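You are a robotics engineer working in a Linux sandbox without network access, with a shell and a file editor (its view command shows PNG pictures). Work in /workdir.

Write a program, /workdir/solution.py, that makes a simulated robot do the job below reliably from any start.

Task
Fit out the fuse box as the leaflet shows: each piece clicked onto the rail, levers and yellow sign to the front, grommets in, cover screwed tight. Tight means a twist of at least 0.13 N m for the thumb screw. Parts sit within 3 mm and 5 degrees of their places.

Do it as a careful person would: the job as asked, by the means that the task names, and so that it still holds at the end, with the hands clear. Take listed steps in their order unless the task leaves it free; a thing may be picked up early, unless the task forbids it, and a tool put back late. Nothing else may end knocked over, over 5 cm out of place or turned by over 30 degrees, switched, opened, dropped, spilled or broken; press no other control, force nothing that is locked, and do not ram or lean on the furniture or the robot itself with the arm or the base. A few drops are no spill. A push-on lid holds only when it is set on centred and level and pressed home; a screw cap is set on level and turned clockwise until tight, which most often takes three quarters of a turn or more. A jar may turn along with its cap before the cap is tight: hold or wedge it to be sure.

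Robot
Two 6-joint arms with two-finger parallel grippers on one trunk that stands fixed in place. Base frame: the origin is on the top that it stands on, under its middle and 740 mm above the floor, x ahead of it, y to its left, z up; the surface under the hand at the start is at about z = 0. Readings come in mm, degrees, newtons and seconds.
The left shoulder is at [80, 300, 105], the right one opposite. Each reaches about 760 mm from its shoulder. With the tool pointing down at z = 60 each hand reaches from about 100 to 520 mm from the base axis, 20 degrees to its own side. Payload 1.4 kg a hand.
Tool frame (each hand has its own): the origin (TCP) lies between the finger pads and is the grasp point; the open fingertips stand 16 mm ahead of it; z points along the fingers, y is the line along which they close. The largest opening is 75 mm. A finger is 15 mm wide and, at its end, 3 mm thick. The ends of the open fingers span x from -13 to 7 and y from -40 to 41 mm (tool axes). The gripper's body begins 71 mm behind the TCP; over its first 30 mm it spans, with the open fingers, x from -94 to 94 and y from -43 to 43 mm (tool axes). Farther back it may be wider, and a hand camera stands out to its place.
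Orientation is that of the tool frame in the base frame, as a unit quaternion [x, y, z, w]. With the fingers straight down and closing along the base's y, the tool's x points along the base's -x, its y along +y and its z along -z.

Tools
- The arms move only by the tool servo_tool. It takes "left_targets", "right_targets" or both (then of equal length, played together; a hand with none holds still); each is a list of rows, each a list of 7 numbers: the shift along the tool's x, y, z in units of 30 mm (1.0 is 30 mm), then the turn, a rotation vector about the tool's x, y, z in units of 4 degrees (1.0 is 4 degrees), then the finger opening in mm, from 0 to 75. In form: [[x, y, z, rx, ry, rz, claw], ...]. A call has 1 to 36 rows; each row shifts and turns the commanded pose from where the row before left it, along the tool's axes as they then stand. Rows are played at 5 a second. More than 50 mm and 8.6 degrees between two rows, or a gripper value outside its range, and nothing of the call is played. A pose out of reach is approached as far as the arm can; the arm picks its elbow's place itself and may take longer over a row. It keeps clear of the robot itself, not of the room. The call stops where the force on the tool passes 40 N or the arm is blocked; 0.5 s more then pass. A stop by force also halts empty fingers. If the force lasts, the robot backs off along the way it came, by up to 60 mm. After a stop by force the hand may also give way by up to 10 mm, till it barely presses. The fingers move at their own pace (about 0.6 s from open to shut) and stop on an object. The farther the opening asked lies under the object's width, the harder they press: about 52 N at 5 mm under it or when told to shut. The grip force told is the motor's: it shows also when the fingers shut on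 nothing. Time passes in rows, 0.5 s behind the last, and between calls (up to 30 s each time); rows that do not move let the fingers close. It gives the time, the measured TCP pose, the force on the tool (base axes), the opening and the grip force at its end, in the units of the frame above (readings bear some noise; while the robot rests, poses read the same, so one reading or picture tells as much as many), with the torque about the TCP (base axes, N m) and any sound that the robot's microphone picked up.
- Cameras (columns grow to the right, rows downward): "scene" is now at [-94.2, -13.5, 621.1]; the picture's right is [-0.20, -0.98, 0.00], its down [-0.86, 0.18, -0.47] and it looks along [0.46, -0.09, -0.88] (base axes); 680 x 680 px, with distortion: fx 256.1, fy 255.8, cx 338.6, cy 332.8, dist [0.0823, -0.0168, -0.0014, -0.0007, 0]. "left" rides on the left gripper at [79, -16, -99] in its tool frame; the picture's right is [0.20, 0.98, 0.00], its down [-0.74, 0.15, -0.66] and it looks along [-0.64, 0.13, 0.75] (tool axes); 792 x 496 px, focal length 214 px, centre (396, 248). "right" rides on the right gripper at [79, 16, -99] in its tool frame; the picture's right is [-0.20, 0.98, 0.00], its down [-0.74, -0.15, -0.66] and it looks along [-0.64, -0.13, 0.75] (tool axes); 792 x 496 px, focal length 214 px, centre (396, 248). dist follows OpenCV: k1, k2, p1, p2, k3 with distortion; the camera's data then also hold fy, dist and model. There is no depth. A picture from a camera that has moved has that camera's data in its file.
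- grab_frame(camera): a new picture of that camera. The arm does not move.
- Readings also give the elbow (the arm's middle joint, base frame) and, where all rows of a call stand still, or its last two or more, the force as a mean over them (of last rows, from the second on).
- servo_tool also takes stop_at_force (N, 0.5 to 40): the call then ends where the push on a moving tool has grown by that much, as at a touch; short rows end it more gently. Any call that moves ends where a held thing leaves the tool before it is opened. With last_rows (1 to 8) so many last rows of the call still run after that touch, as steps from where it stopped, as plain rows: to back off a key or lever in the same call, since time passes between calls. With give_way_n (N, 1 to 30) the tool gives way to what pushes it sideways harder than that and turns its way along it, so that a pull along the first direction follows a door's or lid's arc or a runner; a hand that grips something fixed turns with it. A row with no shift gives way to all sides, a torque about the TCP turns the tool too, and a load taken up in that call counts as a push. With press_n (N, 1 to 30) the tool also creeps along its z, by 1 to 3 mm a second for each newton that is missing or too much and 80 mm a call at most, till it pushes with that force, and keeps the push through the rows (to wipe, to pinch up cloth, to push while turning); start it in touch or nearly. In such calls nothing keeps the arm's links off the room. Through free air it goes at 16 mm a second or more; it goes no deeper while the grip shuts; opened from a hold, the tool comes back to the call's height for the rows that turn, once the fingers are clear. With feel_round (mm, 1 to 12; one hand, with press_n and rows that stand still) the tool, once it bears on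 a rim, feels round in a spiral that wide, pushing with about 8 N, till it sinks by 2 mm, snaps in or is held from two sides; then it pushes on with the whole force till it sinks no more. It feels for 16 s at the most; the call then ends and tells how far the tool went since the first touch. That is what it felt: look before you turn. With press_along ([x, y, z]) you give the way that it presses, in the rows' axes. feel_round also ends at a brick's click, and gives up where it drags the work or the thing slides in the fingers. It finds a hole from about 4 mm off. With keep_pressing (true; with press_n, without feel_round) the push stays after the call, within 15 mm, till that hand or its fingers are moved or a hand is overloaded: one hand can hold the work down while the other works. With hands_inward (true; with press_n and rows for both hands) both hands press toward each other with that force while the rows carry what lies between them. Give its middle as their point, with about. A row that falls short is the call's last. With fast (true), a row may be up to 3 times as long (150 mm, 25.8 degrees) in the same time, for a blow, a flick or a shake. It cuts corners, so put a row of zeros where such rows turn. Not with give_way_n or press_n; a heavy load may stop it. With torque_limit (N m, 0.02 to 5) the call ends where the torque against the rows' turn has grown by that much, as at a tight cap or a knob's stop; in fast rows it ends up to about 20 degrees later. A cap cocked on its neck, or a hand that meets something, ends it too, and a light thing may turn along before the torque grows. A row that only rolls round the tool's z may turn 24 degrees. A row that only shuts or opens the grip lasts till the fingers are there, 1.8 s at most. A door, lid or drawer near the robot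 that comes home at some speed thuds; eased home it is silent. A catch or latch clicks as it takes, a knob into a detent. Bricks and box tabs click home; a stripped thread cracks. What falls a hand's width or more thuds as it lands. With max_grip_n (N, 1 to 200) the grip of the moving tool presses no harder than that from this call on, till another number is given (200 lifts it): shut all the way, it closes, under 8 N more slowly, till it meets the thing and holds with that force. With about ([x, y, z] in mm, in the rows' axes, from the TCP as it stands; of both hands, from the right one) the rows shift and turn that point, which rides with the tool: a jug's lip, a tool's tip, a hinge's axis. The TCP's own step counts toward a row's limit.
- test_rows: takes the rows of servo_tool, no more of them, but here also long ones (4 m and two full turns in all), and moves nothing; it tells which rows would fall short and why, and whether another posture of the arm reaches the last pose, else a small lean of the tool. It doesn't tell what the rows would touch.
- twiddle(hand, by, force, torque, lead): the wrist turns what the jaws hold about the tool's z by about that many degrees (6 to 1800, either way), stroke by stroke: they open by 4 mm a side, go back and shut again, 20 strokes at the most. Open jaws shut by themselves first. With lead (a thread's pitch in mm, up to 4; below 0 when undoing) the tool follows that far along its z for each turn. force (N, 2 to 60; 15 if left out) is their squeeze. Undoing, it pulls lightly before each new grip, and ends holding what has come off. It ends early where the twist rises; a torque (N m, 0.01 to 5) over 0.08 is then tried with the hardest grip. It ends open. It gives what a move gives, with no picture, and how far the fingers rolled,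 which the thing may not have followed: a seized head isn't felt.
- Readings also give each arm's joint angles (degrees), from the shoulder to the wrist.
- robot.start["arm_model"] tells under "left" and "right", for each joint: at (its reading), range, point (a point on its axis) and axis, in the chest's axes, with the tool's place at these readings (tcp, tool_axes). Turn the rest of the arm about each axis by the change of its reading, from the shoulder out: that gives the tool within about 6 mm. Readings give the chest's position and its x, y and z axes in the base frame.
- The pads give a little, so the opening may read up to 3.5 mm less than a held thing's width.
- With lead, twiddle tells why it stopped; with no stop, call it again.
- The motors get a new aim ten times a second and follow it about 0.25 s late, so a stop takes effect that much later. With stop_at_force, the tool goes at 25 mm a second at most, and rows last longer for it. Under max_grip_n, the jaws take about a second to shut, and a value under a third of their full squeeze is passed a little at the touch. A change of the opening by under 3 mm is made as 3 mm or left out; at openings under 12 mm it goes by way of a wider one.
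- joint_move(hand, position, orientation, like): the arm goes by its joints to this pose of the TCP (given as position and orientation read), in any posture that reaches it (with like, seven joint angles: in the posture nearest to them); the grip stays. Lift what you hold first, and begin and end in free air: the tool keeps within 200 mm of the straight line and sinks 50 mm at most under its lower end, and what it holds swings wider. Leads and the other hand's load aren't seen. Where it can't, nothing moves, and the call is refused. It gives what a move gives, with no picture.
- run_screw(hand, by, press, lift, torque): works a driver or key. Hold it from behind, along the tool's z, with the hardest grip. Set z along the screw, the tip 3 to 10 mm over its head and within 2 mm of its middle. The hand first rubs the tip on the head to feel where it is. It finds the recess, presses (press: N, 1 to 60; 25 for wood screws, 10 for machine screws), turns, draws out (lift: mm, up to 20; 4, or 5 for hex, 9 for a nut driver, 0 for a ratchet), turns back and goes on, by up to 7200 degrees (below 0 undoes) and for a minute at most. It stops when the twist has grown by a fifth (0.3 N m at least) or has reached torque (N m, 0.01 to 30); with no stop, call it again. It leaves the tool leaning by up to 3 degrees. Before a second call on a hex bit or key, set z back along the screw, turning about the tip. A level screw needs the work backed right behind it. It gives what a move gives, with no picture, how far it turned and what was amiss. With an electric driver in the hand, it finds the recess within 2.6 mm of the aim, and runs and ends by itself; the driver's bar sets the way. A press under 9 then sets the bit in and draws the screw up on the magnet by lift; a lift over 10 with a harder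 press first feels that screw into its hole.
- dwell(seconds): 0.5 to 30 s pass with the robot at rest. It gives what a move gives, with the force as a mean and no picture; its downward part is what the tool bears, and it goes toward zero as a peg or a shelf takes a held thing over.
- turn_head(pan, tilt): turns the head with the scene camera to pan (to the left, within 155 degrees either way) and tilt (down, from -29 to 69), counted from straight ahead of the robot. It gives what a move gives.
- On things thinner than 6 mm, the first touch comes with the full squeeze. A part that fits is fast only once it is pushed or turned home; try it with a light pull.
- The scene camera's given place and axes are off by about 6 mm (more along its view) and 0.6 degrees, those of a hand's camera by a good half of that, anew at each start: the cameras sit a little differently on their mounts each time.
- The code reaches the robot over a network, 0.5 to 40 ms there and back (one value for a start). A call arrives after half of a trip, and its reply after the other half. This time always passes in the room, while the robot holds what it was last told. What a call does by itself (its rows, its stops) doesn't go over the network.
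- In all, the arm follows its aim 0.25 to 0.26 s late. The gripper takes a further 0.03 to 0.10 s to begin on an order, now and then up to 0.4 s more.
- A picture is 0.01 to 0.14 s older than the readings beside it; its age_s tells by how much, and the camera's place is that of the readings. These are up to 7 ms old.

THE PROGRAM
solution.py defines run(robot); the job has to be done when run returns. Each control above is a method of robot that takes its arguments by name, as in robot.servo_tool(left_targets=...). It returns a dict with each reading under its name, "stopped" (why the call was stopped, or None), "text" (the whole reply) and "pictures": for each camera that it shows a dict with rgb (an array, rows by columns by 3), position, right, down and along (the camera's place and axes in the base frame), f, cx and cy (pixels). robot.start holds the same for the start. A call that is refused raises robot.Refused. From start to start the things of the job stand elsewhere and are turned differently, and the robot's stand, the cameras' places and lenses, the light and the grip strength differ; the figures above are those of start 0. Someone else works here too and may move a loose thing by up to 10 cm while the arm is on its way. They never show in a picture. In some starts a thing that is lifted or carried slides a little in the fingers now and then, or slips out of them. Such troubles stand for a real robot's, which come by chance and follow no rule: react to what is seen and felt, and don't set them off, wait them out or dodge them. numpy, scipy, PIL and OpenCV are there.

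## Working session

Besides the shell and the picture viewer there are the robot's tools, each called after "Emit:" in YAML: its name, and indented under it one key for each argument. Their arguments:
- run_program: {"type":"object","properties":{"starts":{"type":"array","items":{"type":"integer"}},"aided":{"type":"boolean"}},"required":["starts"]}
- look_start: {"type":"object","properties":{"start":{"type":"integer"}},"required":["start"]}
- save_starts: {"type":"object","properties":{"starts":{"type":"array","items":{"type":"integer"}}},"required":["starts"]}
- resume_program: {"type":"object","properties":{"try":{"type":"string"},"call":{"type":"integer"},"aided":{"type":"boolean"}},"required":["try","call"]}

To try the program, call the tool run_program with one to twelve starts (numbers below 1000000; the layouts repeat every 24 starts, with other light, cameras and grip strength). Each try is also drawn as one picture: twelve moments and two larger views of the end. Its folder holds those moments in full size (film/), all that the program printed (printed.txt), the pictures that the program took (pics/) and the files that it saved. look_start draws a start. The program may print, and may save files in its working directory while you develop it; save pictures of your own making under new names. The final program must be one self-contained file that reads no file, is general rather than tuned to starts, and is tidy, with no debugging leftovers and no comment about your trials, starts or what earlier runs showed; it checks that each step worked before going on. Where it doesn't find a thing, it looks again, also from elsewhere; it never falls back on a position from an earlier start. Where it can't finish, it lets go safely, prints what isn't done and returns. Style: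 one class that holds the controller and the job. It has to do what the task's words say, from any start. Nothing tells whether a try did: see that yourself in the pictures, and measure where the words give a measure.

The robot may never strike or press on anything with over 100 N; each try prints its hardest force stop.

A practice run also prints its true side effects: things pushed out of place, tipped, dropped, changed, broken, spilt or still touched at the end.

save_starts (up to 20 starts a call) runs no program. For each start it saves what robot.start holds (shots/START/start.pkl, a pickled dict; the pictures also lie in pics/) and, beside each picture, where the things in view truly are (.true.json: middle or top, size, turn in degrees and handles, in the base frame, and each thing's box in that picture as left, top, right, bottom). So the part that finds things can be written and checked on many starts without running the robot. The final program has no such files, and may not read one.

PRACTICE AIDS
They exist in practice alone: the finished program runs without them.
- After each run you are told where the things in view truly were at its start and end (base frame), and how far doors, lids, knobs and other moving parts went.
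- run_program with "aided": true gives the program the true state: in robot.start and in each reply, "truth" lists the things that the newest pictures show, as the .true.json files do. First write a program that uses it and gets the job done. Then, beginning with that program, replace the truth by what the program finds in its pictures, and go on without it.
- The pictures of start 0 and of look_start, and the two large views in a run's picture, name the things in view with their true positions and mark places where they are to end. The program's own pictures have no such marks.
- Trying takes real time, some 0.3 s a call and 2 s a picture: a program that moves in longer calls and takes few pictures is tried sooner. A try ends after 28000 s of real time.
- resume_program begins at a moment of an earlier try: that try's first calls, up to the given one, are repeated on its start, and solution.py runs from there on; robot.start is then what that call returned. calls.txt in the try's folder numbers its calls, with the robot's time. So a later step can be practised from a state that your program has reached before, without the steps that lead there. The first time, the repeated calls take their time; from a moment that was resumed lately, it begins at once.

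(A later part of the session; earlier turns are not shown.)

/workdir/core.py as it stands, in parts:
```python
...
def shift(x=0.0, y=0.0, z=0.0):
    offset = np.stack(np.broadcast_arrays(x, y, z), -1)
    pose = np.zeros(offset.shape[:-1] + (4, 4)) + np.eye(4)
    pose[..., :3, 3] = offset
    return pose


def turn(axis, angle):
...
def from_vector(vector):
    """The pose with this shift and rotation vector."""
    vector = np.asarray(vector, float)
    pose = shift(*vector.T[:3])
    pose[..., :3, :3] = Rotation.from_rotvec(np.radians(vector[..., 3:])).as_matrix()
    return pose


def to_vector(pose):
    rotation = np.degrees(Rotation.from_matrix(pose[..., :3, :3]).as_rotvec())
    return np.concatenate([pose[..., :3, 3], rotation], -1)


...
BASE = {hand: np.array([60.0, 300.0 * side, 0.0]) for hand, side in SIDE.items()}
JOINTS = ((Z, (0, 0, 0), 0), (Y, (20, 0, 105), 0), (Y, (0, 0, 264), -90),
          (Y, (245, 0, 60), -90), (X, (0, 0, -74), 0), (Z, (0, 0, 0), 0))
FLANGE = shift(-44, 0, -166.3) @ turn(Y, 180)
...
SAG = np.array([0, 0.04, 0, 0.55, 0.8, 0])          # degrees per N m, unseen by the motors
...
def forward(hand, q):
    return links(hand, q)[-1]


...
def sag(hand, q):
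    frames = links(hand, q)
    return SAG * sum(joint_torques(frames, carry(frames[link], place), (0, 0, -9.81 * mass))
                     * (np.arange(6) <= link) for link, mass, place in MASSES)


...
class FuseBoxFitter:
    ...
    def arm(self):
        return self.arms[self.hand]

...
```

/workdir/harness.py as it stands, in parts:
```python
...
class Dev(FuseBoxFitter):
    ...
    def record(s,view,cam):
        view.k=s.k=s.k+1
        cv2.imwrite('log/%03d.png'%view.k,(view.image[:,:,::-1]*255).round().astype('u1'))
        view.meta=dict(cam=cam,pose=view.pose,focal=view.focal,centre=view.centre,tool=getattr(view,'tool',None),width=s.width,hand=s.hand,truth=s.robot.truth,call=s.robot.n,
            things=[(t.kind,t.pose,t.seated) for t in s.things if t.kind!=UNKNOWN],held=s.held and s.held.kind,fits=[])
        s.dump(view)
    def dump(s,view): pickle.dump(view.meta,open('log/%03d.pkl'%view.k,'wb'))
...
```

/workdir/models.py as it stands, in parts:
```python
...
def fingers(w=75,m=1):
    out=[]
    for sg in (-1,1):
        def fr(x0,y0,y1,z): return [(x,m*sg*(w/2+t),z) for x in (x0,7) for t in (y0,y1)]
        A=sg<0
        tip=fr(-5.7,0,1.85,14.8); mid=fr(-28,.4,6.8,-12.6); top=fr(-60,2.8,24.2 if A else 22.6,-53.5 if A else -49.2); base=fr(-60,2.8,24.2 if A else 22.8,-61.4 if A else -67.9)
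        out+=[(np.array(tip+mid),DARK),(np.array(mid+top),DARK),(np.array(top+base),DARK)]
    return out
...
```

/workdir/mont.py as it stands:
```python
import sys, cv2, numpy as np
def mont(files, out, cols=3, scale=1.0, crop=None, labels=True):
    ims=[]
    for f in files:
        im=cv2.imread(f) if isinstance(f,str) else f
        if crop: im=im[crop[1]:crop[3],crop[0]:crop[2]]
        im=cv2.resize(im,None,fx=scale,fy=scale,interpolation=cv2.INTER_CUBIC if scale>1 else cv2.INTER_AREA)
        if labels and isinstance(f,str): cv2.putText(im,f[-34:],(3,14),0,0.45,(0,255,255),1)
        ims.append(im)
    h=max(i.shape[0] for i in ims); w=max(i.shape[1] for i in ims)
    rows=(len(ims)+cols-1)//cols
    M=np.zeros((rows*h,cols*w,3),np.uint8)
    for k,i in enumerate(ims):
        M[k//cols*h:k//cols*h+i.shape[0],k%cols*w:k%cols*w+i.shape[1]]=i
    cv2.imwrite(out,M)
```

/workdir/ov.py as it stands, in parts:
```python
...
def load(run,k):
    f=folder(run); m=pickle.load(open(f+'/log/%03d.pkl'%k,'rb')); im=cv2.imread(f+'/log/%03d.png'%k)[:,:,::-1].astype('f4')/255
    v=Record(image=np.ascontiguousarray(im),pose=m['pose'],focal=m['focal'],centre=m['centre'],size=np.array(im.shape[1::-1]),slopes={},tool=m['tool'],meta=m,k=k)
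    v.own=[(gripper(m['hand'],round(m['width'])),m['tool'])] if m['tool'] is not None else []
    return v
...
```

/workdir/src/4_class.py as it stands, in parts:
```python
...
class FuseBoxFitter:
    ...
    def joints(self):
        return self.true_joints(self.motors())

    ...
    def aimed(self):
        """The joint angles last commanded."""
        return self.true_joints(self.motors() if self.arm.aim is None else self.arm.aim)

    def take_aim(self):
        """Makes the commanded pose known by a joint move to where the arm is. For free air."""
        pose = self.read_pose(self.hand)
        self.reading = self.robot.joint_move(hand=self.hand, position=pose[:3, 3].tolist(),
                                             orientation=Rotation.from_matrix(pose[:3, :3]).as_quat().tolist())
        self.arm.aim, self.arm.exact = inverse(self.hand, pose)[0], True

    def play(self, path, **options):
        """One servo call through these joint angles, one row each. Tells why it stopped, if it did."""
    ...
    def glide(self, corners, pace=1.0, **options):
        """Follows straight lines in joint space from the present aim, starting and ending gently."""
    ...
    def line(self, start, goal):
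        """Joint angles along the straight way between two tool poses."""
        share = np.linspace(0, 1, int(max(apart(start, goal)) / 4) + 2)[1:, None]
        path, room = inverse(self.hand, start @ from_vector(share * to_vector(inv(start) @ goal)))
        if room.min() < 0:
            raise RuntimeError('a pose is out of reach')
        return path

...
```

```bash
cd /workdir && grep -v settle runs/011_start27/printed.txt | cut -c1-170 | head -56; grep -h settle runs/011_start3/printed.txt | awk '{print $4,$6,$10}' | tr '\n' ';'
```

```text
10 t14 #3 box 0.97 n523 [-0.8  3.  -3.3 -0.9 -0.1 -0.1]
12 t18 #4 box 0.87 n434 [ 2.5 -0.6 -1.7 -0.3 -0.7 -0.5]
14 t22 #5 box 0.86 n358 [-2.6  0.1  0.7 -0.1 -0.5  0.1]
16 t24 #6 box 0.89 n596 [-2.4 -1.7  0.1  0.1  1.   0.1]
18 t28 #7 box 0.80 n608 [ 0.4  1.5 -0.2 -0.1  0.6  0. ]
20 t31 #8 box 0.88 n585 [ 3.1 -6.6 -2.9 -0.7 -0.6  0.4]
22 t34 #9 box 0.88 n563 [-1.  -4.8 -1.  -1.1 -0.4  0.6]
24 t38 #10 box 0.85 n322 [-0.9 -0.5  1.4 -0.7  0.7  0.2]
26 t40 #11 box 0.82 n444 [-1.5 -0.2  0.9 -0.8  1.  -0.1]
26 t40 zero [ 0.  -0.6  0.2 -0.6  0.3 -0.2] [284.4 352.1   0. ] ypr[-90.1   0.    0. ] [ 0.4 -0.2 -2.6 -0.1  0.2  0. ]
26 t40 CHECKPOINT cal call 26
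26 t40 plan cable grommet left cost 4.2 lean 22 w 13.5 final 0.1s
28 t48 #12 see cable grommet True 0.76 moved [-6.8 -2.5  1.7  0.   0.1 -0.6] facing 0.0 TRUE [335.0, -82.0, 13.0] y-92 t0 err [ 2.3 -6.9  1.9]
37 t62 CHECKPOINT grommet60 call 37
38 t62 #13 grip 0.91 n61 [ 1.2  0.9 -2.5  0.4  0.1  0.6] w 12.9
38 t62 #13 box 0.76 n225 [-0.5  3.2  1.1  0.   0.2 -0.1]
39 t63 hover [-0.4  0.7 31.2  0.1 -0.1 -0.2] lag [-0.8 -1.1 -3.2] F [3.3, 0.6, 1.9] w 12.9
40 t63 #14 grip 0.85 n60 [ 0.4  0.  -0.6  0.3  0.   0.2] w 12.9
40 t63 #14 box 0.76 n219 [ 0.3  3.   0.5  0.1  0.2 -0.2]
46 t68 over [-0.1  0.3 29.4  0.3  0.2  0.1] lag [-0.3  0.1 -0.5] F [1.7, -1.0, 0.1] w 12.9
47 t69 down 25 [-0.8  0.2 25.3  0.1 -0.1 -0.3] lag [-0.3  0.5 -1. ] F [0.7, 0.8, 0.7] w 12.9
48 t69 down 21 [ 0.8 -1.2 22.5 -0.7  0.1 -0.1] lag [-1.2 -0.5 -2.3] F [1.3, -0.2, 3.3] w 12.9
49 t70 down 16 [-0.8 -1.1 22.1 -0.6 -0.  -0.1] lag [-2.3  0.4 -9.3] F [2.6, 0.9, 6.7] w 12.9
50 t71 down 10 [ 0.4 -1.4 21.7 -1.  -0.   0.3] lag [ -3.4   0.8 -21. ] F [1.2, 1.1, 12.5] w 12.9
51 t73 down 4 [-0.8 -1.3 21.3 -1.6 -0.1  0.3] lag [ -2.9   0.5 -31. ] F [-0.4, 0.8, 19.0] w 12.9
53 t74 press 3 [-0.  -1.6 21.5 -2.  -0.   0.3] lag [ -3.8   1.2 -26.4] F [-1.4, 0.1, 16.0] w 12.9
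54 t76 press 8 [ 0.3 -1.5 21.2 -1.9 -0.1  0.3] lag [ -9.1   2.6 -34.2] F [-0.3, -0.7, 20.4] w 12.9
55 t77 press 14 [ 0.8 -0.6 18.3 -1.4 -0.3  0.5] lag [-15.3   4.1 -40.7] F [-0.8, -0.6, 23.5] w 12.9
56 t78 press 20 [ 0.6  1.3 15.9 -0.9 -0.4  0.2] lag [-20.8   6.4 -47.2] F [-1.7, 0.3, 26.5] w 12.9
57 t80 press 26 [-0.4  1.4 12.5 -0.8 -0.1  0.1] lag [-28.1   9.2 -52.4] F [-1.0, -1.8, 29.8] w 13.3
58 t81 press 32 [-3.7  2.4  0.5  0.4  0.4 -0.4] lag [-35.5  14.3 -48.6] F [-0.4, -3.0, 28.3] w 12.9
59 t82 relaxed [-5.  -1.6  7.1 -1.   1.  -0.4] lag [-1.1  4.6 -7.1] F [-2.7, -2.7, 0.3] w 12.9
62 t85 TRUE [358.0, 290.0, 74.0] y-89 t34 err [  3.8  -3.6 -10. ]
62 t85 plan cable grommet left cost 3.3 lean -22 w 13.5 final 0.0s
64 t89 #17 see cable grommet True 0.80 moved [ 3.9  1.6  1.  -0.1 -0.  -0.1] facing 0.0 TRUE [295.0, -104.0, 13.0] y-104 t0 err [ 0.6 -4.2  1.2]
72 t106 CHECKPOINT grommet-60 call 72
73 t106 #18 grip 0.95 n57 [-2.8  0.5 -4.2  0.   0.1  0.3] w 13.3
73 t106 #18 box 0.84 n279 [-0.5  1.9  1.7 -0.3  0.4  0.1]
79 t112 hover [ 0.6  1.5 30.7  0.7  0.1 -0.1] lag [0.6 1.3 0.3] F [-0.8, -0.5, -0.8] w 13.3
80 t112 #19 grip 0.90 n53 [ 0.3 -0.1 -0.7  0.2  0.2  0.3] w 13.3
80 t112 #19 box 0.85 n302 [-0.4  2.1  1.9 -0.4  0.5 -0. ]
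86 t117 over [-0.1  0.2 29.1 -0.1 -0.1 -0.2] lag [0.1 1.1 0.1] F [1.8, 0.0, 1.5] w 13.3
87 t117 down 25 [ 0.4  0.1 26.7 -0.2 -0.1  0.2] lag [ 0.2  0.5 -3.1] F [4.3, 0.8, 1.8] w 13.3
88 t118 down 21 [-0.5  1.  22.8  0.1  0.  -0.2] lag [ 1.   0.4 -5. ] F [-1.9, -0.6, 2.0] w 13.3
89 t119 down 16 [-0.2  1.  22.5  0.1  0.  -0.2] lag [  1.9   0.8 -11.5] F [1.0, -0.7, 8.0] w 13.3
90 t120 down 10 [ 0.2  1.2 21.9 -0.8 -0.3 -0.2] lag [ -0.3  -0.2 -23.2] F [-1.1, -0.9, 13.8] w 13.3
91 t122 down 4 [ 0.2  1.2 21.5 -1.2 -0.4 -0.3] lag [ -0.7  -0.4 -31.7] F [-2.8, -1.0, 18.5] w 13.3
93 t123 press 3 [-1.   0.5 21.8 -1.5 -0.4 -0.6] lag [ -2.7  -1.1 -27.4] F [-1.9, -0.5, 15.3] w 13.3
94 t125 press 8 [-0.7  0.8 21.3 -1.4 -0.3 -0.6] lag [ -8.6  -5.5 -36. ] F [-1.6, -0.9, 19.7] w 13.3
95 t126 press 14 [-1.7  1.1 19.  -1.1 -0.  -0.7] lag [-16.2  -9.6 -44. ] F [-1.9, -0.9, 24.2] w 12.9
96 t127 press 20 [-2.6  3.  15.2 -0.5  0.1 -0.9] lag [-22.6 -13.9 -50.1] F [-3.0, 1.4, 26.0] w 13.3
97 t129 press 26 [-0.5  3.2  9.4 -0.   0.1 -0.6] lag [-31.  -21.2 -53.5] F [-0.7, 2.1, 27.2] w 13.3
98 t130 press 32 [0.5 3.5 2.9 0.1 0.4 0.1] lag [-39.5 -27.6 -55.7] F [1.9, 3.7, 30.8] w 12.9
99 t131 relaxed [ 3.1  0.3 10.2 -0.8 -1.1 -0.2] lag [  0.5  -2.6 -10.1] F [-2.3, 1.0, 4.3] w 12.9
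102 t135 TRUE [359.0, 411.0, 75.0] y90 t25 err [ 1.   3.7 -6.5]
102 t135 plan cover left cost 4.2 lean 0 w 12 final 0.1s
4.2 6.6 2;2.1 1.1 2;2.8 1.1 2;2.5 1.0 1;2.0 1.0 2;3.2 1.0 5;2.7 3.0 5;2.3 0.9 1;2.1 1.1 2;2.8 1.8 2;3.3 3.5 2;2.5 0.7 1;2.4 3.0 2;2.2 0.7 1;1.7 1.8 2;5.0 0.6 4;4.0 3.5 5;3.2 1.1 2;3.9 1.0 2;2.3 1.8 2;3.4 1.2 1;2.7 0.4 1;1.6 1.6 0;3.4 1.5 1;3.4 2.0 2;2.1 0.5 3;2.2 2.2 5;3.0 0.5 1;2.2 0.6 1;3.0 0.6 2;4.2 1.4 2;2.9 0.7 2;3.3 1.3 1;3.6 0.4 2;3.3 1.2 2;2.8 1.0 4;2.2 2.5 5;
```

```bash
cd /workdir && cat a_kin.py | head -70; cat a_kin_t.py; python ov.py 11:27 14,15,16,19,20,21 auto
```

```text
import pickle
from vis import *
from scipy.optimize import least_squares
np.set_printoptions(precision=2,suppress=True,linewidth=220)
A=pickle.load(open('boxfits.pkl','rb'))
from models import *
mid=shape(box(NS(**BOX)),50).mid; c=T(p=mid)
AX=[2,1,1,1,0,2]
def torque(q):
    F=frames('left',q)
    ms=[(1.2,ap(F[1],np.array([0,0,132.]))),(1.0,ap(F[2],np.array([125,0,50.]))),(.45,ap(F[3],np.array([0,0,-55.]))),(.4,ap(F[4],np.array([0,0,-10.]))),(.7,ap(F[6],np.array([-40,0,-95.])))]
    t=np.zeros(6)
    for j in range(6):
        for k,(m,p) in enumerate(ms):
            if k+1>=j: t[j]+=np.cross(p-F[j][:3,3],[0,0,-9.81*m])@F[j][:3,AX[j]]/1000
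    return t
runs=[]
for r in A:
    if r[0] not in runs: runs.append(r[0])
def solve(run,terms,show=False):
    I=[a for a in A if a[0]==run and a[4].score>.45]
    Q=np.array([canon('left',a[1]['left_joint angles']) for a in I]); TQ=np.array([torque(q) for q in Q]); E=np.array([a[2]['left'] for a in I])-Q
    Z=[inv(pose(a[1],'left'))@a[4].M for a in I]; W=[np.linalg.cholesky(np.linalg.inv(np.linalg.inv(a[4].H)*4+np.diag([.1]*3+[(.05*D)**2]*3))).T for a in I]
    B0=T(Rz(-90*D),(280,350,0))
    feats={'off':np.ones_like(Q),'sag':TQ,'lash':np.tanh(TQ/.05),'gain':Q/90,'dir':np.sign(E),'err':E,'sin':np.sin(Q*D),'cos':np.cos(Q*D)}
    def res(x,raw=False):
        B=B0@twist(x[:6]*[1,1,1,D,D,D]); X=twist(x[6:12]*[1,1,1,D,D,D]); dq=sum(feats[t]*x[12+6*k:18+6*k] for k,t in enumerate(terms)) if terms else 0*Q
        R=np.array([untwist(inv(fk('left',q+d)@X@z@c)@B@c) for q,d,z in zip(Q,dq,Z)])
        if raw: return R
        return np.r_[np.concatenate([w@r for w,r in zip(W,R)]),x[:6]/[30,30,.5,.05,.05,5],x[6:12]/[1,1,1,.5,.5,.5],x[12:]/3]
    o=least_squares(res,np.zeros(12+6*len(terms)),loss='soft_l1')
    R=res(o.x,True)*[1,1,1,1/D,1/D,1/D]
    print(run,terms,len(I),'cost %.0f'%o.cost,'rms',R.std(0))
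    if show:
        print('  B',o.x[:6],'X',o.x[6:12])
        for k,t in enumerate(terms): print('  ',t,o.x[12+6*k:18+6*k])
        print('   tq',TQ.mean(0),TQ.std(0),'E',E.std(0))
for run in runs[1:]:
    for terms in ([],['off'],['off','sag'],['off','lash'],['off','dir'],['off','gain'],['off','sag','lash'],['off','sag','lash','dir']): solve(run,terms,terms in(['off','sag'],['off','sag','lash','dir']))
from vis import *
AX=[2,1,1,1,0,2]
def torque(q):
    F=frames('left',q)
    ms=[(1.2,ap(F[1],np.array([0,0,132.]))),(1.0,ap(F[2],np.array([125,0,50.]))),(.45,ap(F[3],np.array([0,0,-55.]))),(.4,ap(F[4],np.array([0,0,-10.]))),(.7,ap(F[6],np.array([-40,0,-95.])))]
    t=np.zeros(6)
    for j in range(6):
        for k,(m,p) in enumerate(ms):
            if k+1>=j: t[j]+=np.cross(p-F[j][:3,3],[0,0,-9.81*m])@F[j][:3,AX[j]]/1000
    return t
```

View /workdir/v/a.png

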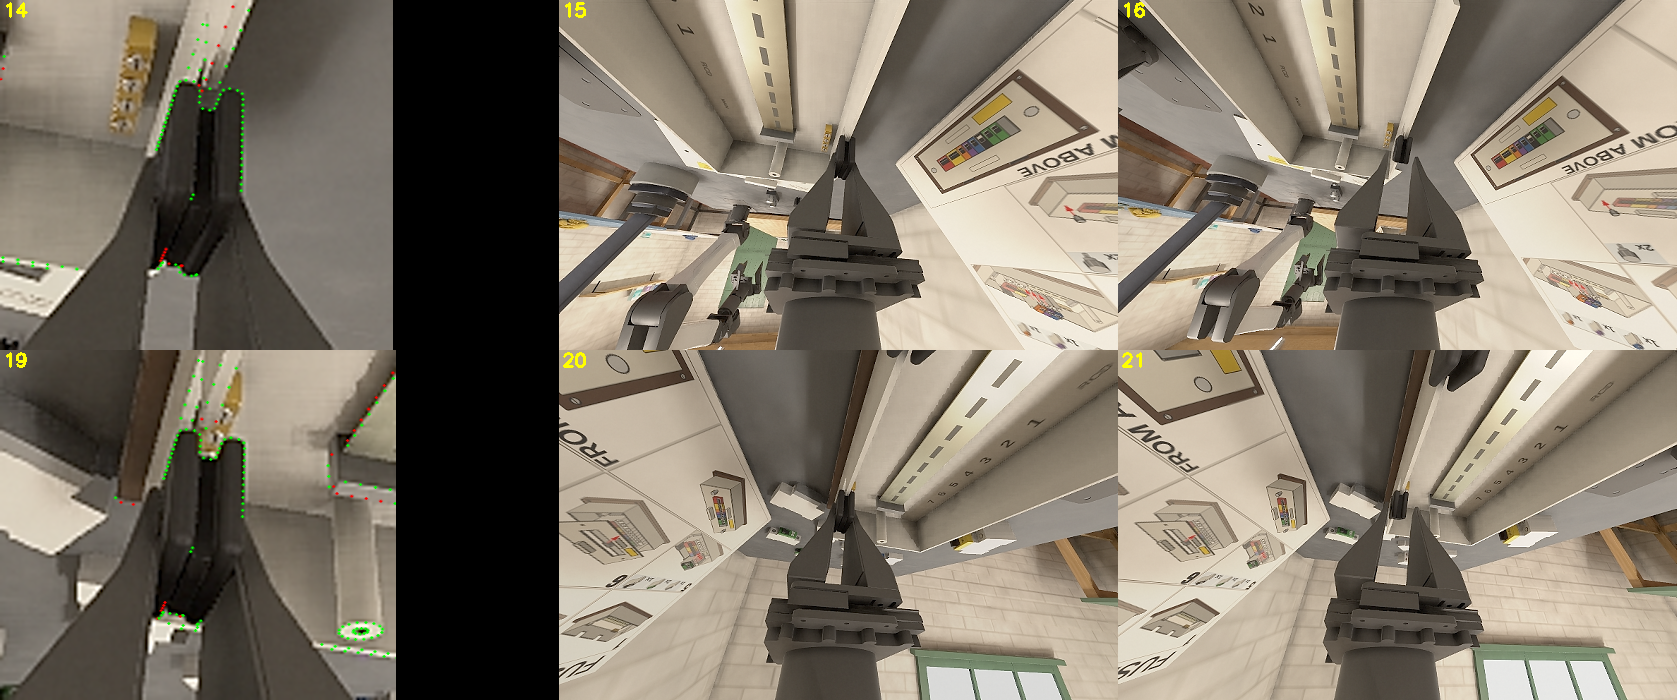

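```bash
cd /workdir && sed -i "s/view.meta=dict(cam=cam,/view.meta=dict(motors=getattr(view,'motors',None),mount=s.arm.mount,zero=s.arm.zero,cam=cam,/" harness.py && cat > a_cal.py <<'E'
import sys,pickle,glob,os
from core import *
np.set_printoptions(precision=2,suppress=True,linewidth=220)
for f in sys.argv[1:]:
    d=pickle.load(open(f,'rb')); arm=d['arms']['left']; hand='left'
    motors, seen, pivots, weights = (np.array(column) for column in zip(*arm.sightings))
    print(f,len(motors),'fingers',to_vector(arm.fingers@inv(arm.given_mount)))
    S=sag(hand,motors)/np.where(SAG>0,SAG,1)
    for name,spread in (('asis',np.r_[[.8,1.2,1.2,2,2,2],[.6]*3,[.25]*3,12,12,3,[1e-3]*3,[1e-3]*6]),('mount',np.r_[[.8,1.2,1.2,2,2,2],[3]*3,[1]*3,12,12,3,[1e-3]*3,[1e-3]*6]),('box6',np.r_[[.8,1.2,1.2,2,2,2],[.6]*3,[.25]*3,12,12,3,5,2,2,[1e-3]*6]),('sag',np.r_[[.8,1.2,1.2,2,2,2],[.6]*3,[.25]*3,12,12,3,[1e-3]*3,[1]*6])):
        def res(v,raw=False):
            box=shift(285,350)@turn(Z,-90)@from_vector([v[12],v[13],v[15],v[16],v[17],v[14]])
            m=to_vector(inv(forward(hand,motors+S*(SAG+v[18:24])+v[:6])@from_vector(v[6:12])@arm.fingers@seen)@box@pivots)
            return m if raw else np.r_[(weights@m[...,None]).ravel(),v/spread]
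        o=least_squares(res,np.zeros(24),loss='soft_l1',f_scale=1.5,x_scale=spread)
        print(name,'cost %.0f'%o.cost,'zero',o.x[:6],'mount',o.x[6:12],'box',o.x[12:18],'sag',o.x[18:]); R=res(o.x,True); print('    mean',R.mean(0),'sd',R.std(0))
        if name=='asis': print(np.c_[R,motors].round(1))
E
python a_cal.py runs/011_start3/state_hover-9.pkl
```

```text
runs/011_start3/state_hover-9.pkl 15 fingers [ 0.53  0.3   4.45  0.1  -0.07  0.09]
asis cost 86 zero [ 0.   -0.64  0.07 -0.36  0.08  0.47] mount [ 1.11 -0.42  0.19 -0.15  0.44  0.04] box [ 0.17 -0.09  0.   -0.   -0.    0.  ] sag [-0.  0. -0. -0. -0.  0.]
    mean [ 0.06  0.11  0.48  0.2  -0.07  0.01] sd [0.4  0.76 0.96 0.21 0.44 0.07]
[[   0.8    0.4    0.3    0.2   -0.3   -0.    21.   -26.   110.2   78.2   26.2   -0.5]
 [  -0.5   -0.1    1.2    0.3    0.5    0.1  -29.3  -43.3  137.4   45.2   42.5  -49.9]
 [   0.3   -0.5   -0.2    0.1    0.2   -0.1   -8.8    6.2   96.1   64.4   34.2  -98.3]
 [   0.     0.9   -0.6    0.1   -0.7   -0.1   34.5    7.6   60.6   79.2   -1.3 -101.6]
 [   0.    -0.4    1.5    0.4   -0.8    0.    52.4  -33.1  115.7   76.5  -30.3  -70.2]
 [   0.     1.4    2.7    0.3    0.3    0.   -30.7  -27.    91.3   79.2  -13.7   34.5]
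 [   0.1    1.8    2.3    0.6    0.7    0.   -41.   -34.    98.8   83.3   36.7  102.6]
 [  -0.2    0.8    0.6    0.4   -0.4    0.    43.1  -35.6  132.5   44.7   -7.8   80.2]
 [   0.4    0.2   -0.3    0.5   -0.7   -0.1   53.7   21.2   82.3   80.1  -16.1   84.7]
 [  -0.3   -0.6    0.2   -0.     0.2    0.1  -21.3   -5.4  117.6   73.1   10.4  -68.6]
 [  -0.2   -0.1    0.1    0.     0.2    0.1  -23.8   -2.3  115.8   73.    10.6  -66.5]
 [   0.6   -0.6   -0.2   -0.    -0.1   -0.1   15.7   -8.6  118.2   71.3    0.3   73.9]
 [  -0.7   -0.3   -0.3    0.1   -0.     0.1   11.4   -9.   118.9   70.4    1.4   77.6]
 [  -0.    -0.4   -0.2   -0.1   -0.2    0.1   22.8   -6.4  115.8   71.5    0.4   66.6]
 [   0.6   -0.7    0.    -0.    -0.     0.1   20.4   -7.2  117.5   69.7   -0.5   68.5]]
mount cost 83 zero [ 0.   -0.62  0.03 -0.33  0.08  0.39] mount [ 1.15 -0.53  0.32 -0.16  0.44 -0.05] box [ 0.14  0.    0.01 -0.   -0.    0.  ] sag [ 0.  0. -0. -0. -0.  0.]
    mean [ 0.06  0.13  0.47  0.2  -0.07  0.01] sd [0.4  0.78 0.94 0.22 0.44 0.07]
box6 cost 22 zero [-0.    0.52  0.51 -0.95  0.16  0.48] mount [ 1.13 -0.5   0.03 -0.11  0.34  0.05] box [-0.01 -1.2  -0.   -5.7  -1.09  0.03] sag [-0.  0. -0. -0.  0.  0.]
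    mean [ 0.06 -0.04  0.01 -0.03  0.01  0.  ] sd [0.39 0.36 0.42 0.13 0.1  0.08]
sag cost 60 zero [ 0.   -0.63  0.19 -0.41  0.09  0.44] mount [ 1.26 -0.43 -1.51 -0.12  0.33  0.05] box [ 0.24 -0.62 -0.03 -0.   -0.    0.  ] sag [-0.    0.09  0.   -0.29 -0.54  0.  ]
    mean [-0.04  0.02  0.27  0.42 -0.04  0.01] sd [0.44 0.43 0.5  0.22 0.36 0.08]
```

```bash
cd /workdir && cat > a_cal2.py <<'E'
import sys,pickle,glob,os
from core import *
np.set_printoptions(precision=2,suppress=True,linewidth=220)
def fk(hand,q,err):
    frame=shift(*BASE[hand])
    for k,(axis,place,rest) in enumerate(JOINTS):
        frame=frame@shift(*place)@from_vector(err[k])@turn(axis,q[...,k]+rest)
    return frame@FLANGE
def mask(*items):
    m=np.full((6,6),1e-3)
    for k,(axis,_,_) in enumerate(JOINTS): m[k,3+axis]=1.5
    for k,i,v in items: m[k,i]=v
    return m.ravel()
cases={'zero':mask(),'base':mask((0,3,1.5),(0,4,1.5)),'basez':mask((0,3,1.5),(0,4,1.5),(0,2,5)),'all':np.tile([1,1,1,1,1,1],6)}
for f in sys.argv[1:]:
    d=pickle.load(open(f,'rb')); arm=d['arms']['left']; hand='left'
    motors, seen, pivots, weights = (np.array(column) for column in zip(*arm.sightings))
    print(f,len(motors),'fingers',to_vector(arm.fingers@inv(arm.given_mount)))
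    S=sag(hand,motors)/np.where(SAG>0,SAG,1)
    for name,m in cases.items():
      for sg in (1e-3,.5):
        spread=np.r_[m,[.6]*3,[.25]*3,12,12,3,[sg]*6]
        def res(v,raw=False):
            v=v*spread
            box=shift(285,350)@turn(Z,-90)@from_vector([v[42],v[43],0,0,0,v[44]])
            e=to_vector(inv(fk(hand,motors+S*(SAG+v[45:51]),v[:36].reshape(6,6))@from_vector(v[36:42])@arm.fingers@seen)@box@pivots)
            return e if raw else np.r_[(weights@e[...,None]).ravel(),v/spread]
        o=least_squares(res,np.zeros(51),loss='soft_l1',f_scale=1.5); x=o.x*spread; R=res(o.x,True)
        print(name,sg,'cost %.0f'%o.cost,x[:36][m>.01] if name!='all' else '','mount',x[36:42],'box',x[42:45],'sag',x[45:] if sg>.1 else '','sd',np.sqrt((R**2).mean(0)))
        if name=='all' and sg<.1: print(x[:36].reshape(6,6))
E
python a_cal2.py runs/011_start3/state_hover-9.pkl runs/011_start27/state_cover.pkl; python - <<'E'
import pickle
for s in (3,5,13):
    d=pickle.load(open('/workdir/shots/%d/start.pkl'%s,'rb')); print(d['chest position'],d['chest axes'])
print(d['arm_model']['left'])
E
```

```text
runs/011_start3/state_hover-9.pkl 15 fingers [ 0.53  0.3   4.45  0.1  -0.07  0.09]
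zero 0.001 cost 86 [ 0.01 -0.65  0.08 -0.36  0.08  0.47] mount [ 1.1  -0.42  0.19 -0.15  0.44  0.04] box [ 0.15 -0.1   0.  ] sag  sd [0.4  0.77 1.07 0.29 0.44 0.07]
zero 0.5 cost 60 [ 0.01 -0.65  0.18 -0.39  0.09  0.43] mount [ 1.25 -0.44 -1.42 -0.12  0.34  0.04] box [ 0.21 -0.66 -0.02] sag [-0.    0.09 -0.   -0.28 -0.47  0.  ] sd [0.43 0.44 0.58 0.48 0.36 0.08]
base 0.001 cost 26 [ 0.   -1.21 -0.01  0.57  0.3  -0.76  0.14  0.45] mount [ 1.08 -0.45 -0.11 -0.09  0.36  0.04] box [ 0.07 -1.28 -0.02] sag  sd [0.37 0.44 0.43 0.19 0.11 0.08]
base 0.5 cost 19 [ 0.02 -1.11 -0.    0.49  0.22 -0.59  0.15  0.45] mount [ 1.16 -0.46 -0.23 -0.08  0.34  0.04] box [ 0.16 -1.51 -0.03] sag [ 0.    0.03  0.   -0.15  0.18  0.  ] sd [0.35 0.36 0.37 0.12 0.1  0.08]
basez 0.001 cost 22 [ 1.5  -0.02 -1.09 -0.01  0.53  0.51 -0.96  0.15  0.47] mount [ 1.13 -0.5   0.03 -0.11  0.34  0.05] box [ 0.02 -1.13 -0.01] sag  sd [0.39 0.36 0.42 0.13 0.1  0.08]
basez 0.5 cost 19 [ 0.69  0.01 -1.09 -0.    0.44  0.35 -0.72  0.15  0.46] mount [ 1.16 -0.48 -0.08 -0.09  0.34  0.04] box [ 0.14 -1.46 -0.03] sag [ 0.    0.03  0.   -0.09  0.21  0.  ] sd [0.34 0.36 0.35 0.13 0.1  0.08]
all 0.001 cost 18  mount [ 1.17 -0.46 -0.1  -0.08  0.34  0.03] box [ 0.59 -1.23 -0.14] sag  sd [0.32 0.3  0.32 0.13 0.08 0.08]
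[[ 0.01  0.    0.65 -0.04 -1.04  0.02]
 [-0.71  0.12  0.65 -0.    0.67 -0.02]
 [ 0.09  0.12  0.25  0.05  0.2  -0.13]
 [-0.08  0.12 -0.16 -0.19 -0.42 -0.03]
 [ 0.03  0.12 -0.88  0.14 -0.39 -0.03]
 [ 0.02 -0.47  0.29  0.14 -0.03  0.44]]
all 0.5 cost 15  mount [ 1.16 -0.43 -0.01 -0.06  0.35  0.03] box [ 0.52 -1.45 -0.12] sag [ 0.    0.03 -0.   -0.13  0.3   0.  ] sd [0.29 0.27 0.3  0.13 0.09 0.09]
runs/011_start27/state_cover.pkl 13 fingers [ 1.69 -4.15 -2.93 -0.06 -0.11  0.11]
zero 0.001 cost 115 [-0.04 -0.75  0.25 -0.55  0.08 -0.03] mount [ 0.38  0.14 -1.5  -0.03  0.24 -0.02] box [-0.9   0.78 -0.  ] sag  sd [0.63 1.24 1.48 0.3  0.52 0.13]
zero 0.5 cost 89 [-0.03 -1.02  0.47 -0.55  0.08 -0.11] mount [ 0.19  0.23 -2.67  0.06  0.19 -0.03] box [-0.75  0.11 -0.04] sag [-0.    0.11  0.   -0.32 -0.27  0.  ] sd [0.74 0.58 1.09 0.53 0.5  0.14]
base 0.001 cost 45 [-0.05 -1.46 -0.1   0.62  0.59 -1.02  0.28 -0.01] mount [-0.02  0.   -1.94  0.04  0.26  0.  ] box [-1.26 -1.07  0.02] sag  sd [0.6  0.68 0.56 0.14 0.17 0.14]
base 0.5 cost 33 [ 0.02 -1.45 -0.08  0.44  0.6  -0.84  0.25 -0.03] mount [-0.01  0.08 -1.74  0.06  0.23 -0.01] box [-0.96 -1.47 -0.  ] sag [ 0.    0.04 -0.   -0.17  0.41  0.  ] sd [0.52 0.42 0.49 0.15 0.14 0.14]
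basez 0.001 cost 36 [ 2.65 -0.06 -1.31 -0.09  0.59  1.01 -1.41  0.26  0.  ] mount [ 0.14  0.02 -1.57  0.03  0.21 -0.  ] box [-1.17 -0.59  0.04] sag  sd [0.77 0.37 0.56 0.06 0.15 0.15]
basez 0.5 cost 27 [ 3.13 -0.01 -1.36 -0.08  0.29  1.1  -1.36  0.25 -0.01] mount [ 0.08  0.   -0.82  0.03  0.23  0.  ] box [-0.96 -1.23  0.01] sag [0.   0.05 0.   0.08 0.68 0.  ] sd [0.48 0.42 0.45 0.11 0.15 0.14]
all 0.001 cost 22  mount [ 0.11  0.04 -0.51  0.03  0.26  0.  ] box [-0.37 -1.   -0.15] sag  sd [0.5  0.28 0.31 0.08 0.12 0.08]
[[ 0.01 -0.    1.33 -0.18 -1.18  0.  ]
 [-1.41  0.44  1.33  0.25  0.7  -0.14]
 [ 0.04  0.44 -0.28  0.13  0.48 -0.16]
 [ 0.34  0.44 -0.12 -0.4  -0.4  -0.22]
 [-0.18  0.44 -1.25  0.2  -0.68  0.28]
 [-0.19 -0.73  2.11  0.19 -0.13 -0.09]]
all 0.5 cost 18  mount [ 0.09  0.08 -0.33  0.04  0.24 -0.  ] box [-0.35 -1.19 -0.16] sag [ 0.    0.03 -0.   -0.03  0.59  0.  ] sd [0.42 0.25 0.28 0.09 0.13 0.1 ]
[-0.0, -0.0, 105.0] [[1.0, 0.0, 0.0], [0.0, 1.0, 0.0], [0.0, 0.0, 1.0]]
[0.1, -0.1, 105.0] [[1.0, 0.0, 0.0], [0.0, 1.0, 0.0], [0.0, 0.0, 1.0]]
[0.1, 0.1, 105.2] [[1.0, 0.0, 0.0], [0.0, 1.0, 0.0], [0.0, 0.0, 1.0]]
{'at': [0.39, 25.22, 0.0, 75.63, 79.87, 89.72, 0.39], 'range': [[-148.0, 173.0], [-88.0, 118.0], [0.0, 0.0], [2.0, 175.0], [-88.0, 88.0], [2.0, 178.0], [-118.0, 118.0]], 'point': [[60.0, 300.0, -40.9], [80.0, 299.8, 0.0], [80.0, 299.8, 0.0], [192.5, 299.1, 238.9], [444.4, 297.3, 251.7], [483.0, 297.1, 177.2], [443.0, 297.2, 142.4]], 'axis': [[0.0, 0.0, -1.0], [0.0068, 1.0, 0.0], [0.0, 0.0, 0.0], [0.0068, 1.0, 0.0], [0.0068, 1.0, 0.0], [0.9999, -0.0068, -0.0125], [0.0126, 0.0048, 0.9999]], 'slides': [False, False, False, False, False, False, False], 'tcp': [397.4, 296.6, 11.9], 'tool_axes': [[-0.9999, 0.0001, 0.0126], [0.0, 1.0, -0.0048], [-0.0126, -0.0048, -0.9999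]]}
```

```bash
cd /workdir && sed -e 's/x\[:6\]\/\[30,30,.5,.05,.05,5\]/x[:6]\/[30,30,5,2,2,5]/' -e 's/for terms in (\[\].*/for terms in (["off","sag"],): solve(run,terms,True)/' a_kin.py > a_kin2.py && python a_kin2.py 2>&1 | grep -v tq
```

```text
(7, 1) ['off', 'sag'] 28 cost 139 rms [0.97 0.6  0.45 0.2  0.2  0.26]
  B [ 3.52  6.12 -0.78 -0.25 -0.11  0.05] X [-0.11 -0.28 -0.56  0.06  0.4   0.01]
   off [ 0.17 -0.75  0.93 -0.67 -1.24  1.91]
   sag [-0.    0.09 -0.08  0.56  1.66  6.7 ]
(7, 6) ['off', 'sag'] 21 cost 40 rms [0.63 0.39 0.29 0.12 0.09 0.1 ]
  B [-2.85 -5.79  1.24 -1.14 -0.05  0.27] X [-0.09 -0.33 -0.84 -0.06  0.21  0.11]
   off [-0.26  0.4   0.87  2.17  1.37 -1.82]
   sag [-0.    0.01 -0.14  0.73  0.85  0.71]
(7, 13) ['off', 'sag'] 27 cost 129 rms [3.41 0.81 0.98 0.52 0.25 0.23]
  B [ 1.98 -3.07  0.26 -1.1   0.07 -0.46] X [ 0.2  -0.41 -1.03 -0.08  0.17  0.13]
   off [ 0.21  0.29  0.13  1.34 -2.2  -2.87]
   sag [-0.    0.04 -0.    0.59  1.03  3.12]
(7, 20) ['off', 'sag'] 25 cost 163 rms [3.6  0.74 0.44 0.28 0.19 0.32]
  B [ 0.57 17.96 -1.05 -0.45 -0.33  0.39] X [-0.34 -0.19 -0.26  0.07  0.31  0.04]
   off [ 0.02 -0.44 -0.8  -3.08  0.07 -0.13]
   sag [0.   0.08 0.12 0.39 1.49 8.45]
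```

```bash
cd /workdir && cat > solution.py <<'E'
import sys
sys.path.insert(0,'/workdir')
from harness import *
def run(robot):
    s=Dev(robot); s.take_aim()
    q0=np.array([10,-8,112,72,3,60.]); s.glide([q0]); L=[]
    def go(tag,path):
        s.play(path); L.append((tag,s.aimed()-q0,s.joints()-q0,np.array(s.reading['left_joint angles']),s.robot.clock))
    go('start',[q0])
    for a in np.r_[np.arange(.1,1.25,.1),np.arange(1.1,-1.25,-.1),np.arange(-1.1,.05,.1)]: go('ramp',[q0+a])
    for a in (1,0,2,0,-.6,.6,-.6,.6): go('step',[q0+a]); go('wait',[q0+a])
    for a in (2,0,-2,0):
        go('slow',np.linspace(s.aimed(),q0+a,7)[1:]); go('wait',[q0+a])
    for A,off in ((1.2,0),(1.2,.2),(1.2,.4),(1.2,.3),(.8,0),(.8,.2),(.8,.4),(.8,.3)):
        go('dither',[q0+off+A*k for k in (1,-.85,.7,-.55,.4,-.25,.1,0)])
    for A,off in ((.8,0),(.8,.2),(.8,.4),(.8,.3)):
        go('dither2',[q0+off+A*k for k in (1,1,-.8,-.8,.6,.6,-.45,-.45,.3,.3,0)])
    pickle.dump(L,open('id.pkl','wb'))
E
```

```text
(no output)
```

Emit:
run_program:
  starts: [3,6]

```text
start 3: the program ran to its end; ended at 89 s after 87 calls; force stops 0; side effects: none; picture: runs/012_start3/film.png
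truly, at the start (base frame, mm): cable grommet middle [335.0, -82.0, 13.0], turned -92.0 degrees; cable grommet middle [295.0, -104.0, 13.0], turned -104.0 degrees; fuse box cover middle [230.0, 88.0, 10.0], turned -17.0 degrees; isolator middle [224.0, 823.0, 18.0], turned -111.0 degrees; trip switch middle [79.0, 514.0, 18.0], turned 18.0 degrees; cooker trip middle [251.0, 706.0, 9.0], turned 125.0 degrees; ring trip middle [217.0, 591.0, 9.0], turned 57.0 degrees; heater trip middle [134.0, 758.0, 9.0], turned 6.0 degrees; shed trip middle [343.0, 619.0, 9.0], turned -176.0 degrees; lighting trip middle [461.0, 690.0, 9.0], turned -113.0 degrees; lighting trip middle [410.0, 837.0, 9.0], turned -54.0 degrees; blanking piece middle [414.0, 511.0, 9.0], turned -119.0 degrees; thumb screw middle [220.0, -63.0, 19.0], turned -90.0 degrees; thumb screw middle [220.0, -117.0, 19.0], turned -90.0 degrees; leaflet middle [579.0, 400.0, 133.0], turned -90.0 degrees
truly, at the end (base frame, mm): cable grommet middle [335.0, -82.0, 13.0], turned -92.0 degrees; cable grommet middle [295.0, -104.0, 13.0], turned -104.0 degrees; fuse box cover middle [230.0, 88.0, 10.0], turned -17.0 degrees; isolator middle [224.0, 823.0, 18.0], turned -111.0 degrees; trip switch middle [79.0, 514.0, 18.0], turned 18.0 degrees; heater trip middle [134.0, 758.0, 9.0], turned 6.0 degrees; shed trip middle [343.0, 619.0, 9.0], turned -176.0 degrees; lighting trip middle [461.0, 690.0, 9.0], turned -113.0 degrees; lighting trip middle [410.0, 837.0, 9.0], turned -54.0 degrees; blanking piece middle [414.0, 511.0, 9.0], turned -119.0 degrees; thumb screw middle [220.0, -63.0, 19.0], turned -90.0 degrees; thumb screw middle [220.0, -117.0, 19.0], turned -90.0 degrees; leaflet middle [579.0,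 400.0, 133.0], turned -90.0 degrees

start 6: the program ran to its end; ended at 90 s after 87 calls; force stops 0; side effects: none; picture: runs/012_start6/film.png
truly, at the start (base frame, mm): cable grommet middle [295.0, -101.0, 13.0], turned -75.0 degrees; cable grommet middle [396.0, -80.0, 13.0], turned -121.0 degrees; fuse box cover middle [374.0, 72.0, 10.0], turned 3.0 degrees; isolator middle [201.0, 654.0, 18.0], turned -9.0 degrees; trip switch middle [410.0, 650.0, 18.0], turned -103.0 degrees; cooker trip middle [542.0, 718.0, 9.0], turned -60.0 degrees; ring trip middle [298.0, 592.0, 9.0], turned -1.0 degrees; heater trip middle [179.0, 872.0, 9.0], turned 142.0 degrees; shed trip middle [45.0, 676.0, 9.0], turned 58.0 degrees; lighting trip middle [72.0, 490.0, 9.0], turned 96.0 degrees; lighting trip middle [425.0, 516.0, 9.0], turned -7.0 degrees; blanking piece middle [350.0, 828.0, 9.0], turned -86.0 degrees; thumb screw middle [220.0, -63.0, 19.0], turned -90.0 degrees; thumb screw middle [220.0, -117.0, 19.0], turned -90.0 degrees; leaflet middle [579.0, 415.0, 133.0], turned -90.0 degrees
truly, at the end (base frame, mm): cable grommet middle [295.0, -101.0, 13.0], turned -75.0 degrees; cable grommet middle [396.0, -80.0, 13.0], turned -121.0 degrees; fuse box cover middle [374.0, 72.0, 10.0], turned 3.0 degrees; trip switch middle [410.0, 650.0, 18.0], turned -103.0 degrees; cooker trip middle [542.0, 718.0, 9.0], turned -60.0 degrees; ring trip middle [298.0, 592.0, 9.0], turned -1.0 degrees; heater trip middle [179.0, 872.0, 9.0], turned 142.0 degrees; shed trip middle [45.0, 676.0, 9.0], turned 58.0 degrees; lighting trip middle [72.0, 490.0, 9.0], turned 96.0 degrees; lighting trip middle [425.0, 516.0, 9.0], turned -7.0 degrees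; blanking piece middle [350.0, 828.0, 9.0], turned -86.0 degrees; thumb screw middle [220.0, -63.0, 19.0], turned -90.0 degrees; thumb screw middle [220.0, -117.0, 19.0], turned -90.0 degrees; leaflet middle [579.0, 415.0, 133.0], turned -90.0 degrees
```

```bash
cd /workdir && cat > a_id.py <<'E'
import pickle,glob,numpy as np,cv2
np.set_printoptions(precision=2,suppress=True,linewidth=220)
rows=[]
for f in sorted(glob.glob('runs/012_*/id.pkl')):
    L=pickle.load(open(f,'rb')); row=[]
    for j in range(6):
        im=np.full((280,280,3),255,'u1'); P=np.array([(l[1][j],l[2][j]) for l in L if l[0] in('ramp','start')])
        cv2.line(im,(0,280),(280,0),(200,200,200)); U=(P*(100,-100)+140).astype(int)
        cv2.polylines(im,[U],False,(0,0,0)); [cv2.circle(im,tuple(u.tolist()),2,(0,0,255),-1) for u in U]; cv2.putText(im,'j%d'%(j+1),(5,15),0,.5,(0,0,0)); row.append(im)
    rows.append(np.hstack(row))
    print(f)
    for l in L:
        if l[0] not in('ramp','start'): print(l[0],'%.1f'%l[1][0],l[1]-l[2])
cv2.imwrite('v/a.png',np.vstack(rows))
E
python a_id.py
```

```text
runs/012_start3/id.pkl
step 1.0 [ 0.04 -0.19  0.41  0.34  0.42  0.41]
wait 1.0 [-0.01 -0.14  0.32  0.44  0.53  0.46]
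step 0.0 [ 0.08 -0.76 -0.   -0.23 -0.4  -0.26]
wait 0.0 [ 0.08 -0.76 -0.   -0.23 -0.4  -0.26]
step 2.0 [ 0.27 -0.43  0.64  0.29  0.21  0.28]
wait 2.0 [ 0.26 -0.4   0.51  0.28  0.26  0.03]
step 0.0 [ 0.35 -0.55 -0.37  0.27 -0.46 -0.52]
wait 0.0 [ 0.37 -0.55 -0.39  0.29 -0.46 -0.54]
step -0.6 [ 0.32 -0.48 -0.65  0.27 -0.58 -0.67]
wait -0.6 [ 0.32 -0.48 -0.65  0.27 -0.58 -0.67]
step 0.6 [ 0.37 -0.02  0.28  0.29  0.19  0.07]
wait 0.6 [ 0.4  -0.11  0.25  0.11  0.08  0.03]
step -0.6 [ 0.14 -0.41 -0.24 -0.14 -0.2  -0.41]
wait -0.6 [ 0.12 -0.42 -0.22 -0.16 -0.2  -0.39]
step 0.6 [ 0.36  0.3  -0.01  0.48  0.09  0.09]
wait 0.6 [ 0.22  0.1   0.01  0.4   0.09 -0.12]
slow 2.0 [ 0.26 -0.09  0.36 -0.03  0.21 -0.14]
wait 2.0 [ 0.3  -0.02  0.31  0.04  0.16 -0.17]
slow 0.0 [-0.3  -0.41 -0.24 -0.18 -0.07  0.03]
wait 0.0 [-0.2  -0.36 -0.26 -0.15 -0.23 -0.07]
slow -2.0 [-0.22 -0.24 -0.37 -0.14 -0.29 -0.16]
wait -2.0 [-0.25 -0.24 -0.37 -0.14 -0.28 -0.13]
slow 0.0 [0.27 0.43 0.04 0.3  0.41 0.07]
wait 0.0 [0.3  0.41 0.05 0.3  0.4  0.04]
dither 0.0 [-0.13  0.01 -0.02 -0.07 -0.05  0.12]
dither 0.2 [ 0.01 -0.09  0.02 -0.01 -0.08 -0.04]
dither 0.4 [ 0.18 -0.07 -0.21  0.14  0.04 -0.08]
dither 0.3 [-0.11 -0.06 -0.25  0.03  0.01  0.26]
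dither 0.0 [-0.06  0.03  0.02 -0.18  0.09 -0.11]
dither 0.2 [-0.23  0.12  0.05 -0.04  0.09  0.2 ]
dither 0.4 [ 0.06 -0.08 -0.07  0.01  0.04 -0.03]
dither 0.3 [ 0.15 -0.1  -0.06  0.01  0.05 -0.15]
dither2 0.0 [ 0.06 -0.2   0.27 -0.16 -0.07  0.03]
dither2 0.2 [-0.06 -0.19  0.47 -0.27  0.12 -0.14]
dither2 0.4 [ 0.15 -0.25 -0.01 -0.03 -0.01 -0.06]
dither2 0.3 [ 0.05 -0.21 -0.16  0.03 -0.1  -0.05]
runs/012_start6/id.pkl
step 1.0 [0.03 0.27 0.32 0.13 0.22 0.19]
wait 1.0 [0.06 0.25 0.36 0.11 0.21 0.17]
step 0.0 [-0.48 -0.54 -0.04 -0.39 -0.12  0.2 ]
wait 0.0 [-0.49 -0.51 -0.06 -0.39 -0.12  0.14]
step 2.0 [0.15 0.1  0.11 0.5  0.12 0.16]
wait 2.0 [-0.02  0.03  0.11  0.47  0.16  0.25]
step 0.0 [-0.33 -0.4  -0.32 -0.12 -0.34 -0.26]
wait 0.0 [-0.26 -0.3  -0.27 -0.05 -0.43 -0.07]
step -0.6 [-0.57 -0.33 -0.21 -0.17 -0.03  0.29]
wait -0.6 [-0.48 -0.46 -0.12 -0.29 -0.1   0.2 ]
step 0.6 [ 0.19  0.27  0.31 -0.01  0.2   0.25]
wait 0.6 [ 0.09  0.16  0.29 -0.04  0.14  0.1 ]
step -0.6 [ 0.06 -0.42 -0.24 -0.14 -0.2  -0.43]
wait -0.6 [ 0.21 -0.46 -0.19 -0.19 -0.31 -0.48]
step 0.6 [0.08 0.32 0.22 0.33 0.32 0.27]
wait 0.6 [0.08 0.32 0.24 0.31 0.32 0.27]
slow 2.0 [ 0.2   0.13 -0.02  0.49  0.16  0.03]
wait 2.0 [ 0.29  0.15 -0.02  0.46  0.16 -0.06]
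slow 0.0 [ 0.04 -0.06 -0.55 -0.13 -0.39 -0.21]
wait 0.0 [-0.08 -0.1  -0.56 -0.13 -0.24 -0.19]
slow -2.0 [-0.17 -0.58 -0.11 -0.17 -0.24 -0.15]
wait -2.0 [-0.18 -0.5  -0.2  -0.02 -0.19 -0.15]
slow 0.0 [ 0.27  0.22  0.01  0.37  0.35 -0.02]
wait 0.0 [ 0.35  0.19 -0.02  0.39  0.24  0.  ]
dither 0.0 [ 0.07  0.03 -0.01 -0.1  -0.07  0.02]
dither 0.2 [ 0.22 -0.16  0.12 -0.15 -0.05 -0.16]
dither 0.4 [ 0.11 -0.14 -0.1  -0.05 -0.01 -0.01]
dither 0.3 [ 0.07 -0.16 -0.3   0.16 -0.   -0.16]
dither 0.0 [-0.08 -0.17 -0.09 -0.03  0.04  0.07]
dither 0.2 [ 0.18 -0.06 -0.15  0.12 -0.09 -0.11]
dither 0.4 [ 0.16 -0.18  0.2  -0.17  0.04 -0.05]
dither 0.3 [ 0.04 -0.02 -0.21  0.1   0.06 -0.04]
dither2 0.0 [ 0.17 -0.06  0.06 -0.1  -0.08 -0.33]
dither2 0.2 [-0.01 -0.14 -0.01 -0.03 -0.04 -0.02]
dither2 0.4 [ 0.14 -0.36  0.32 -0.16 -0.07 -0.36]
dither2 0.3 [ 0.22 -0.05 -0.28  0.03 -0.01 -0.31]
```

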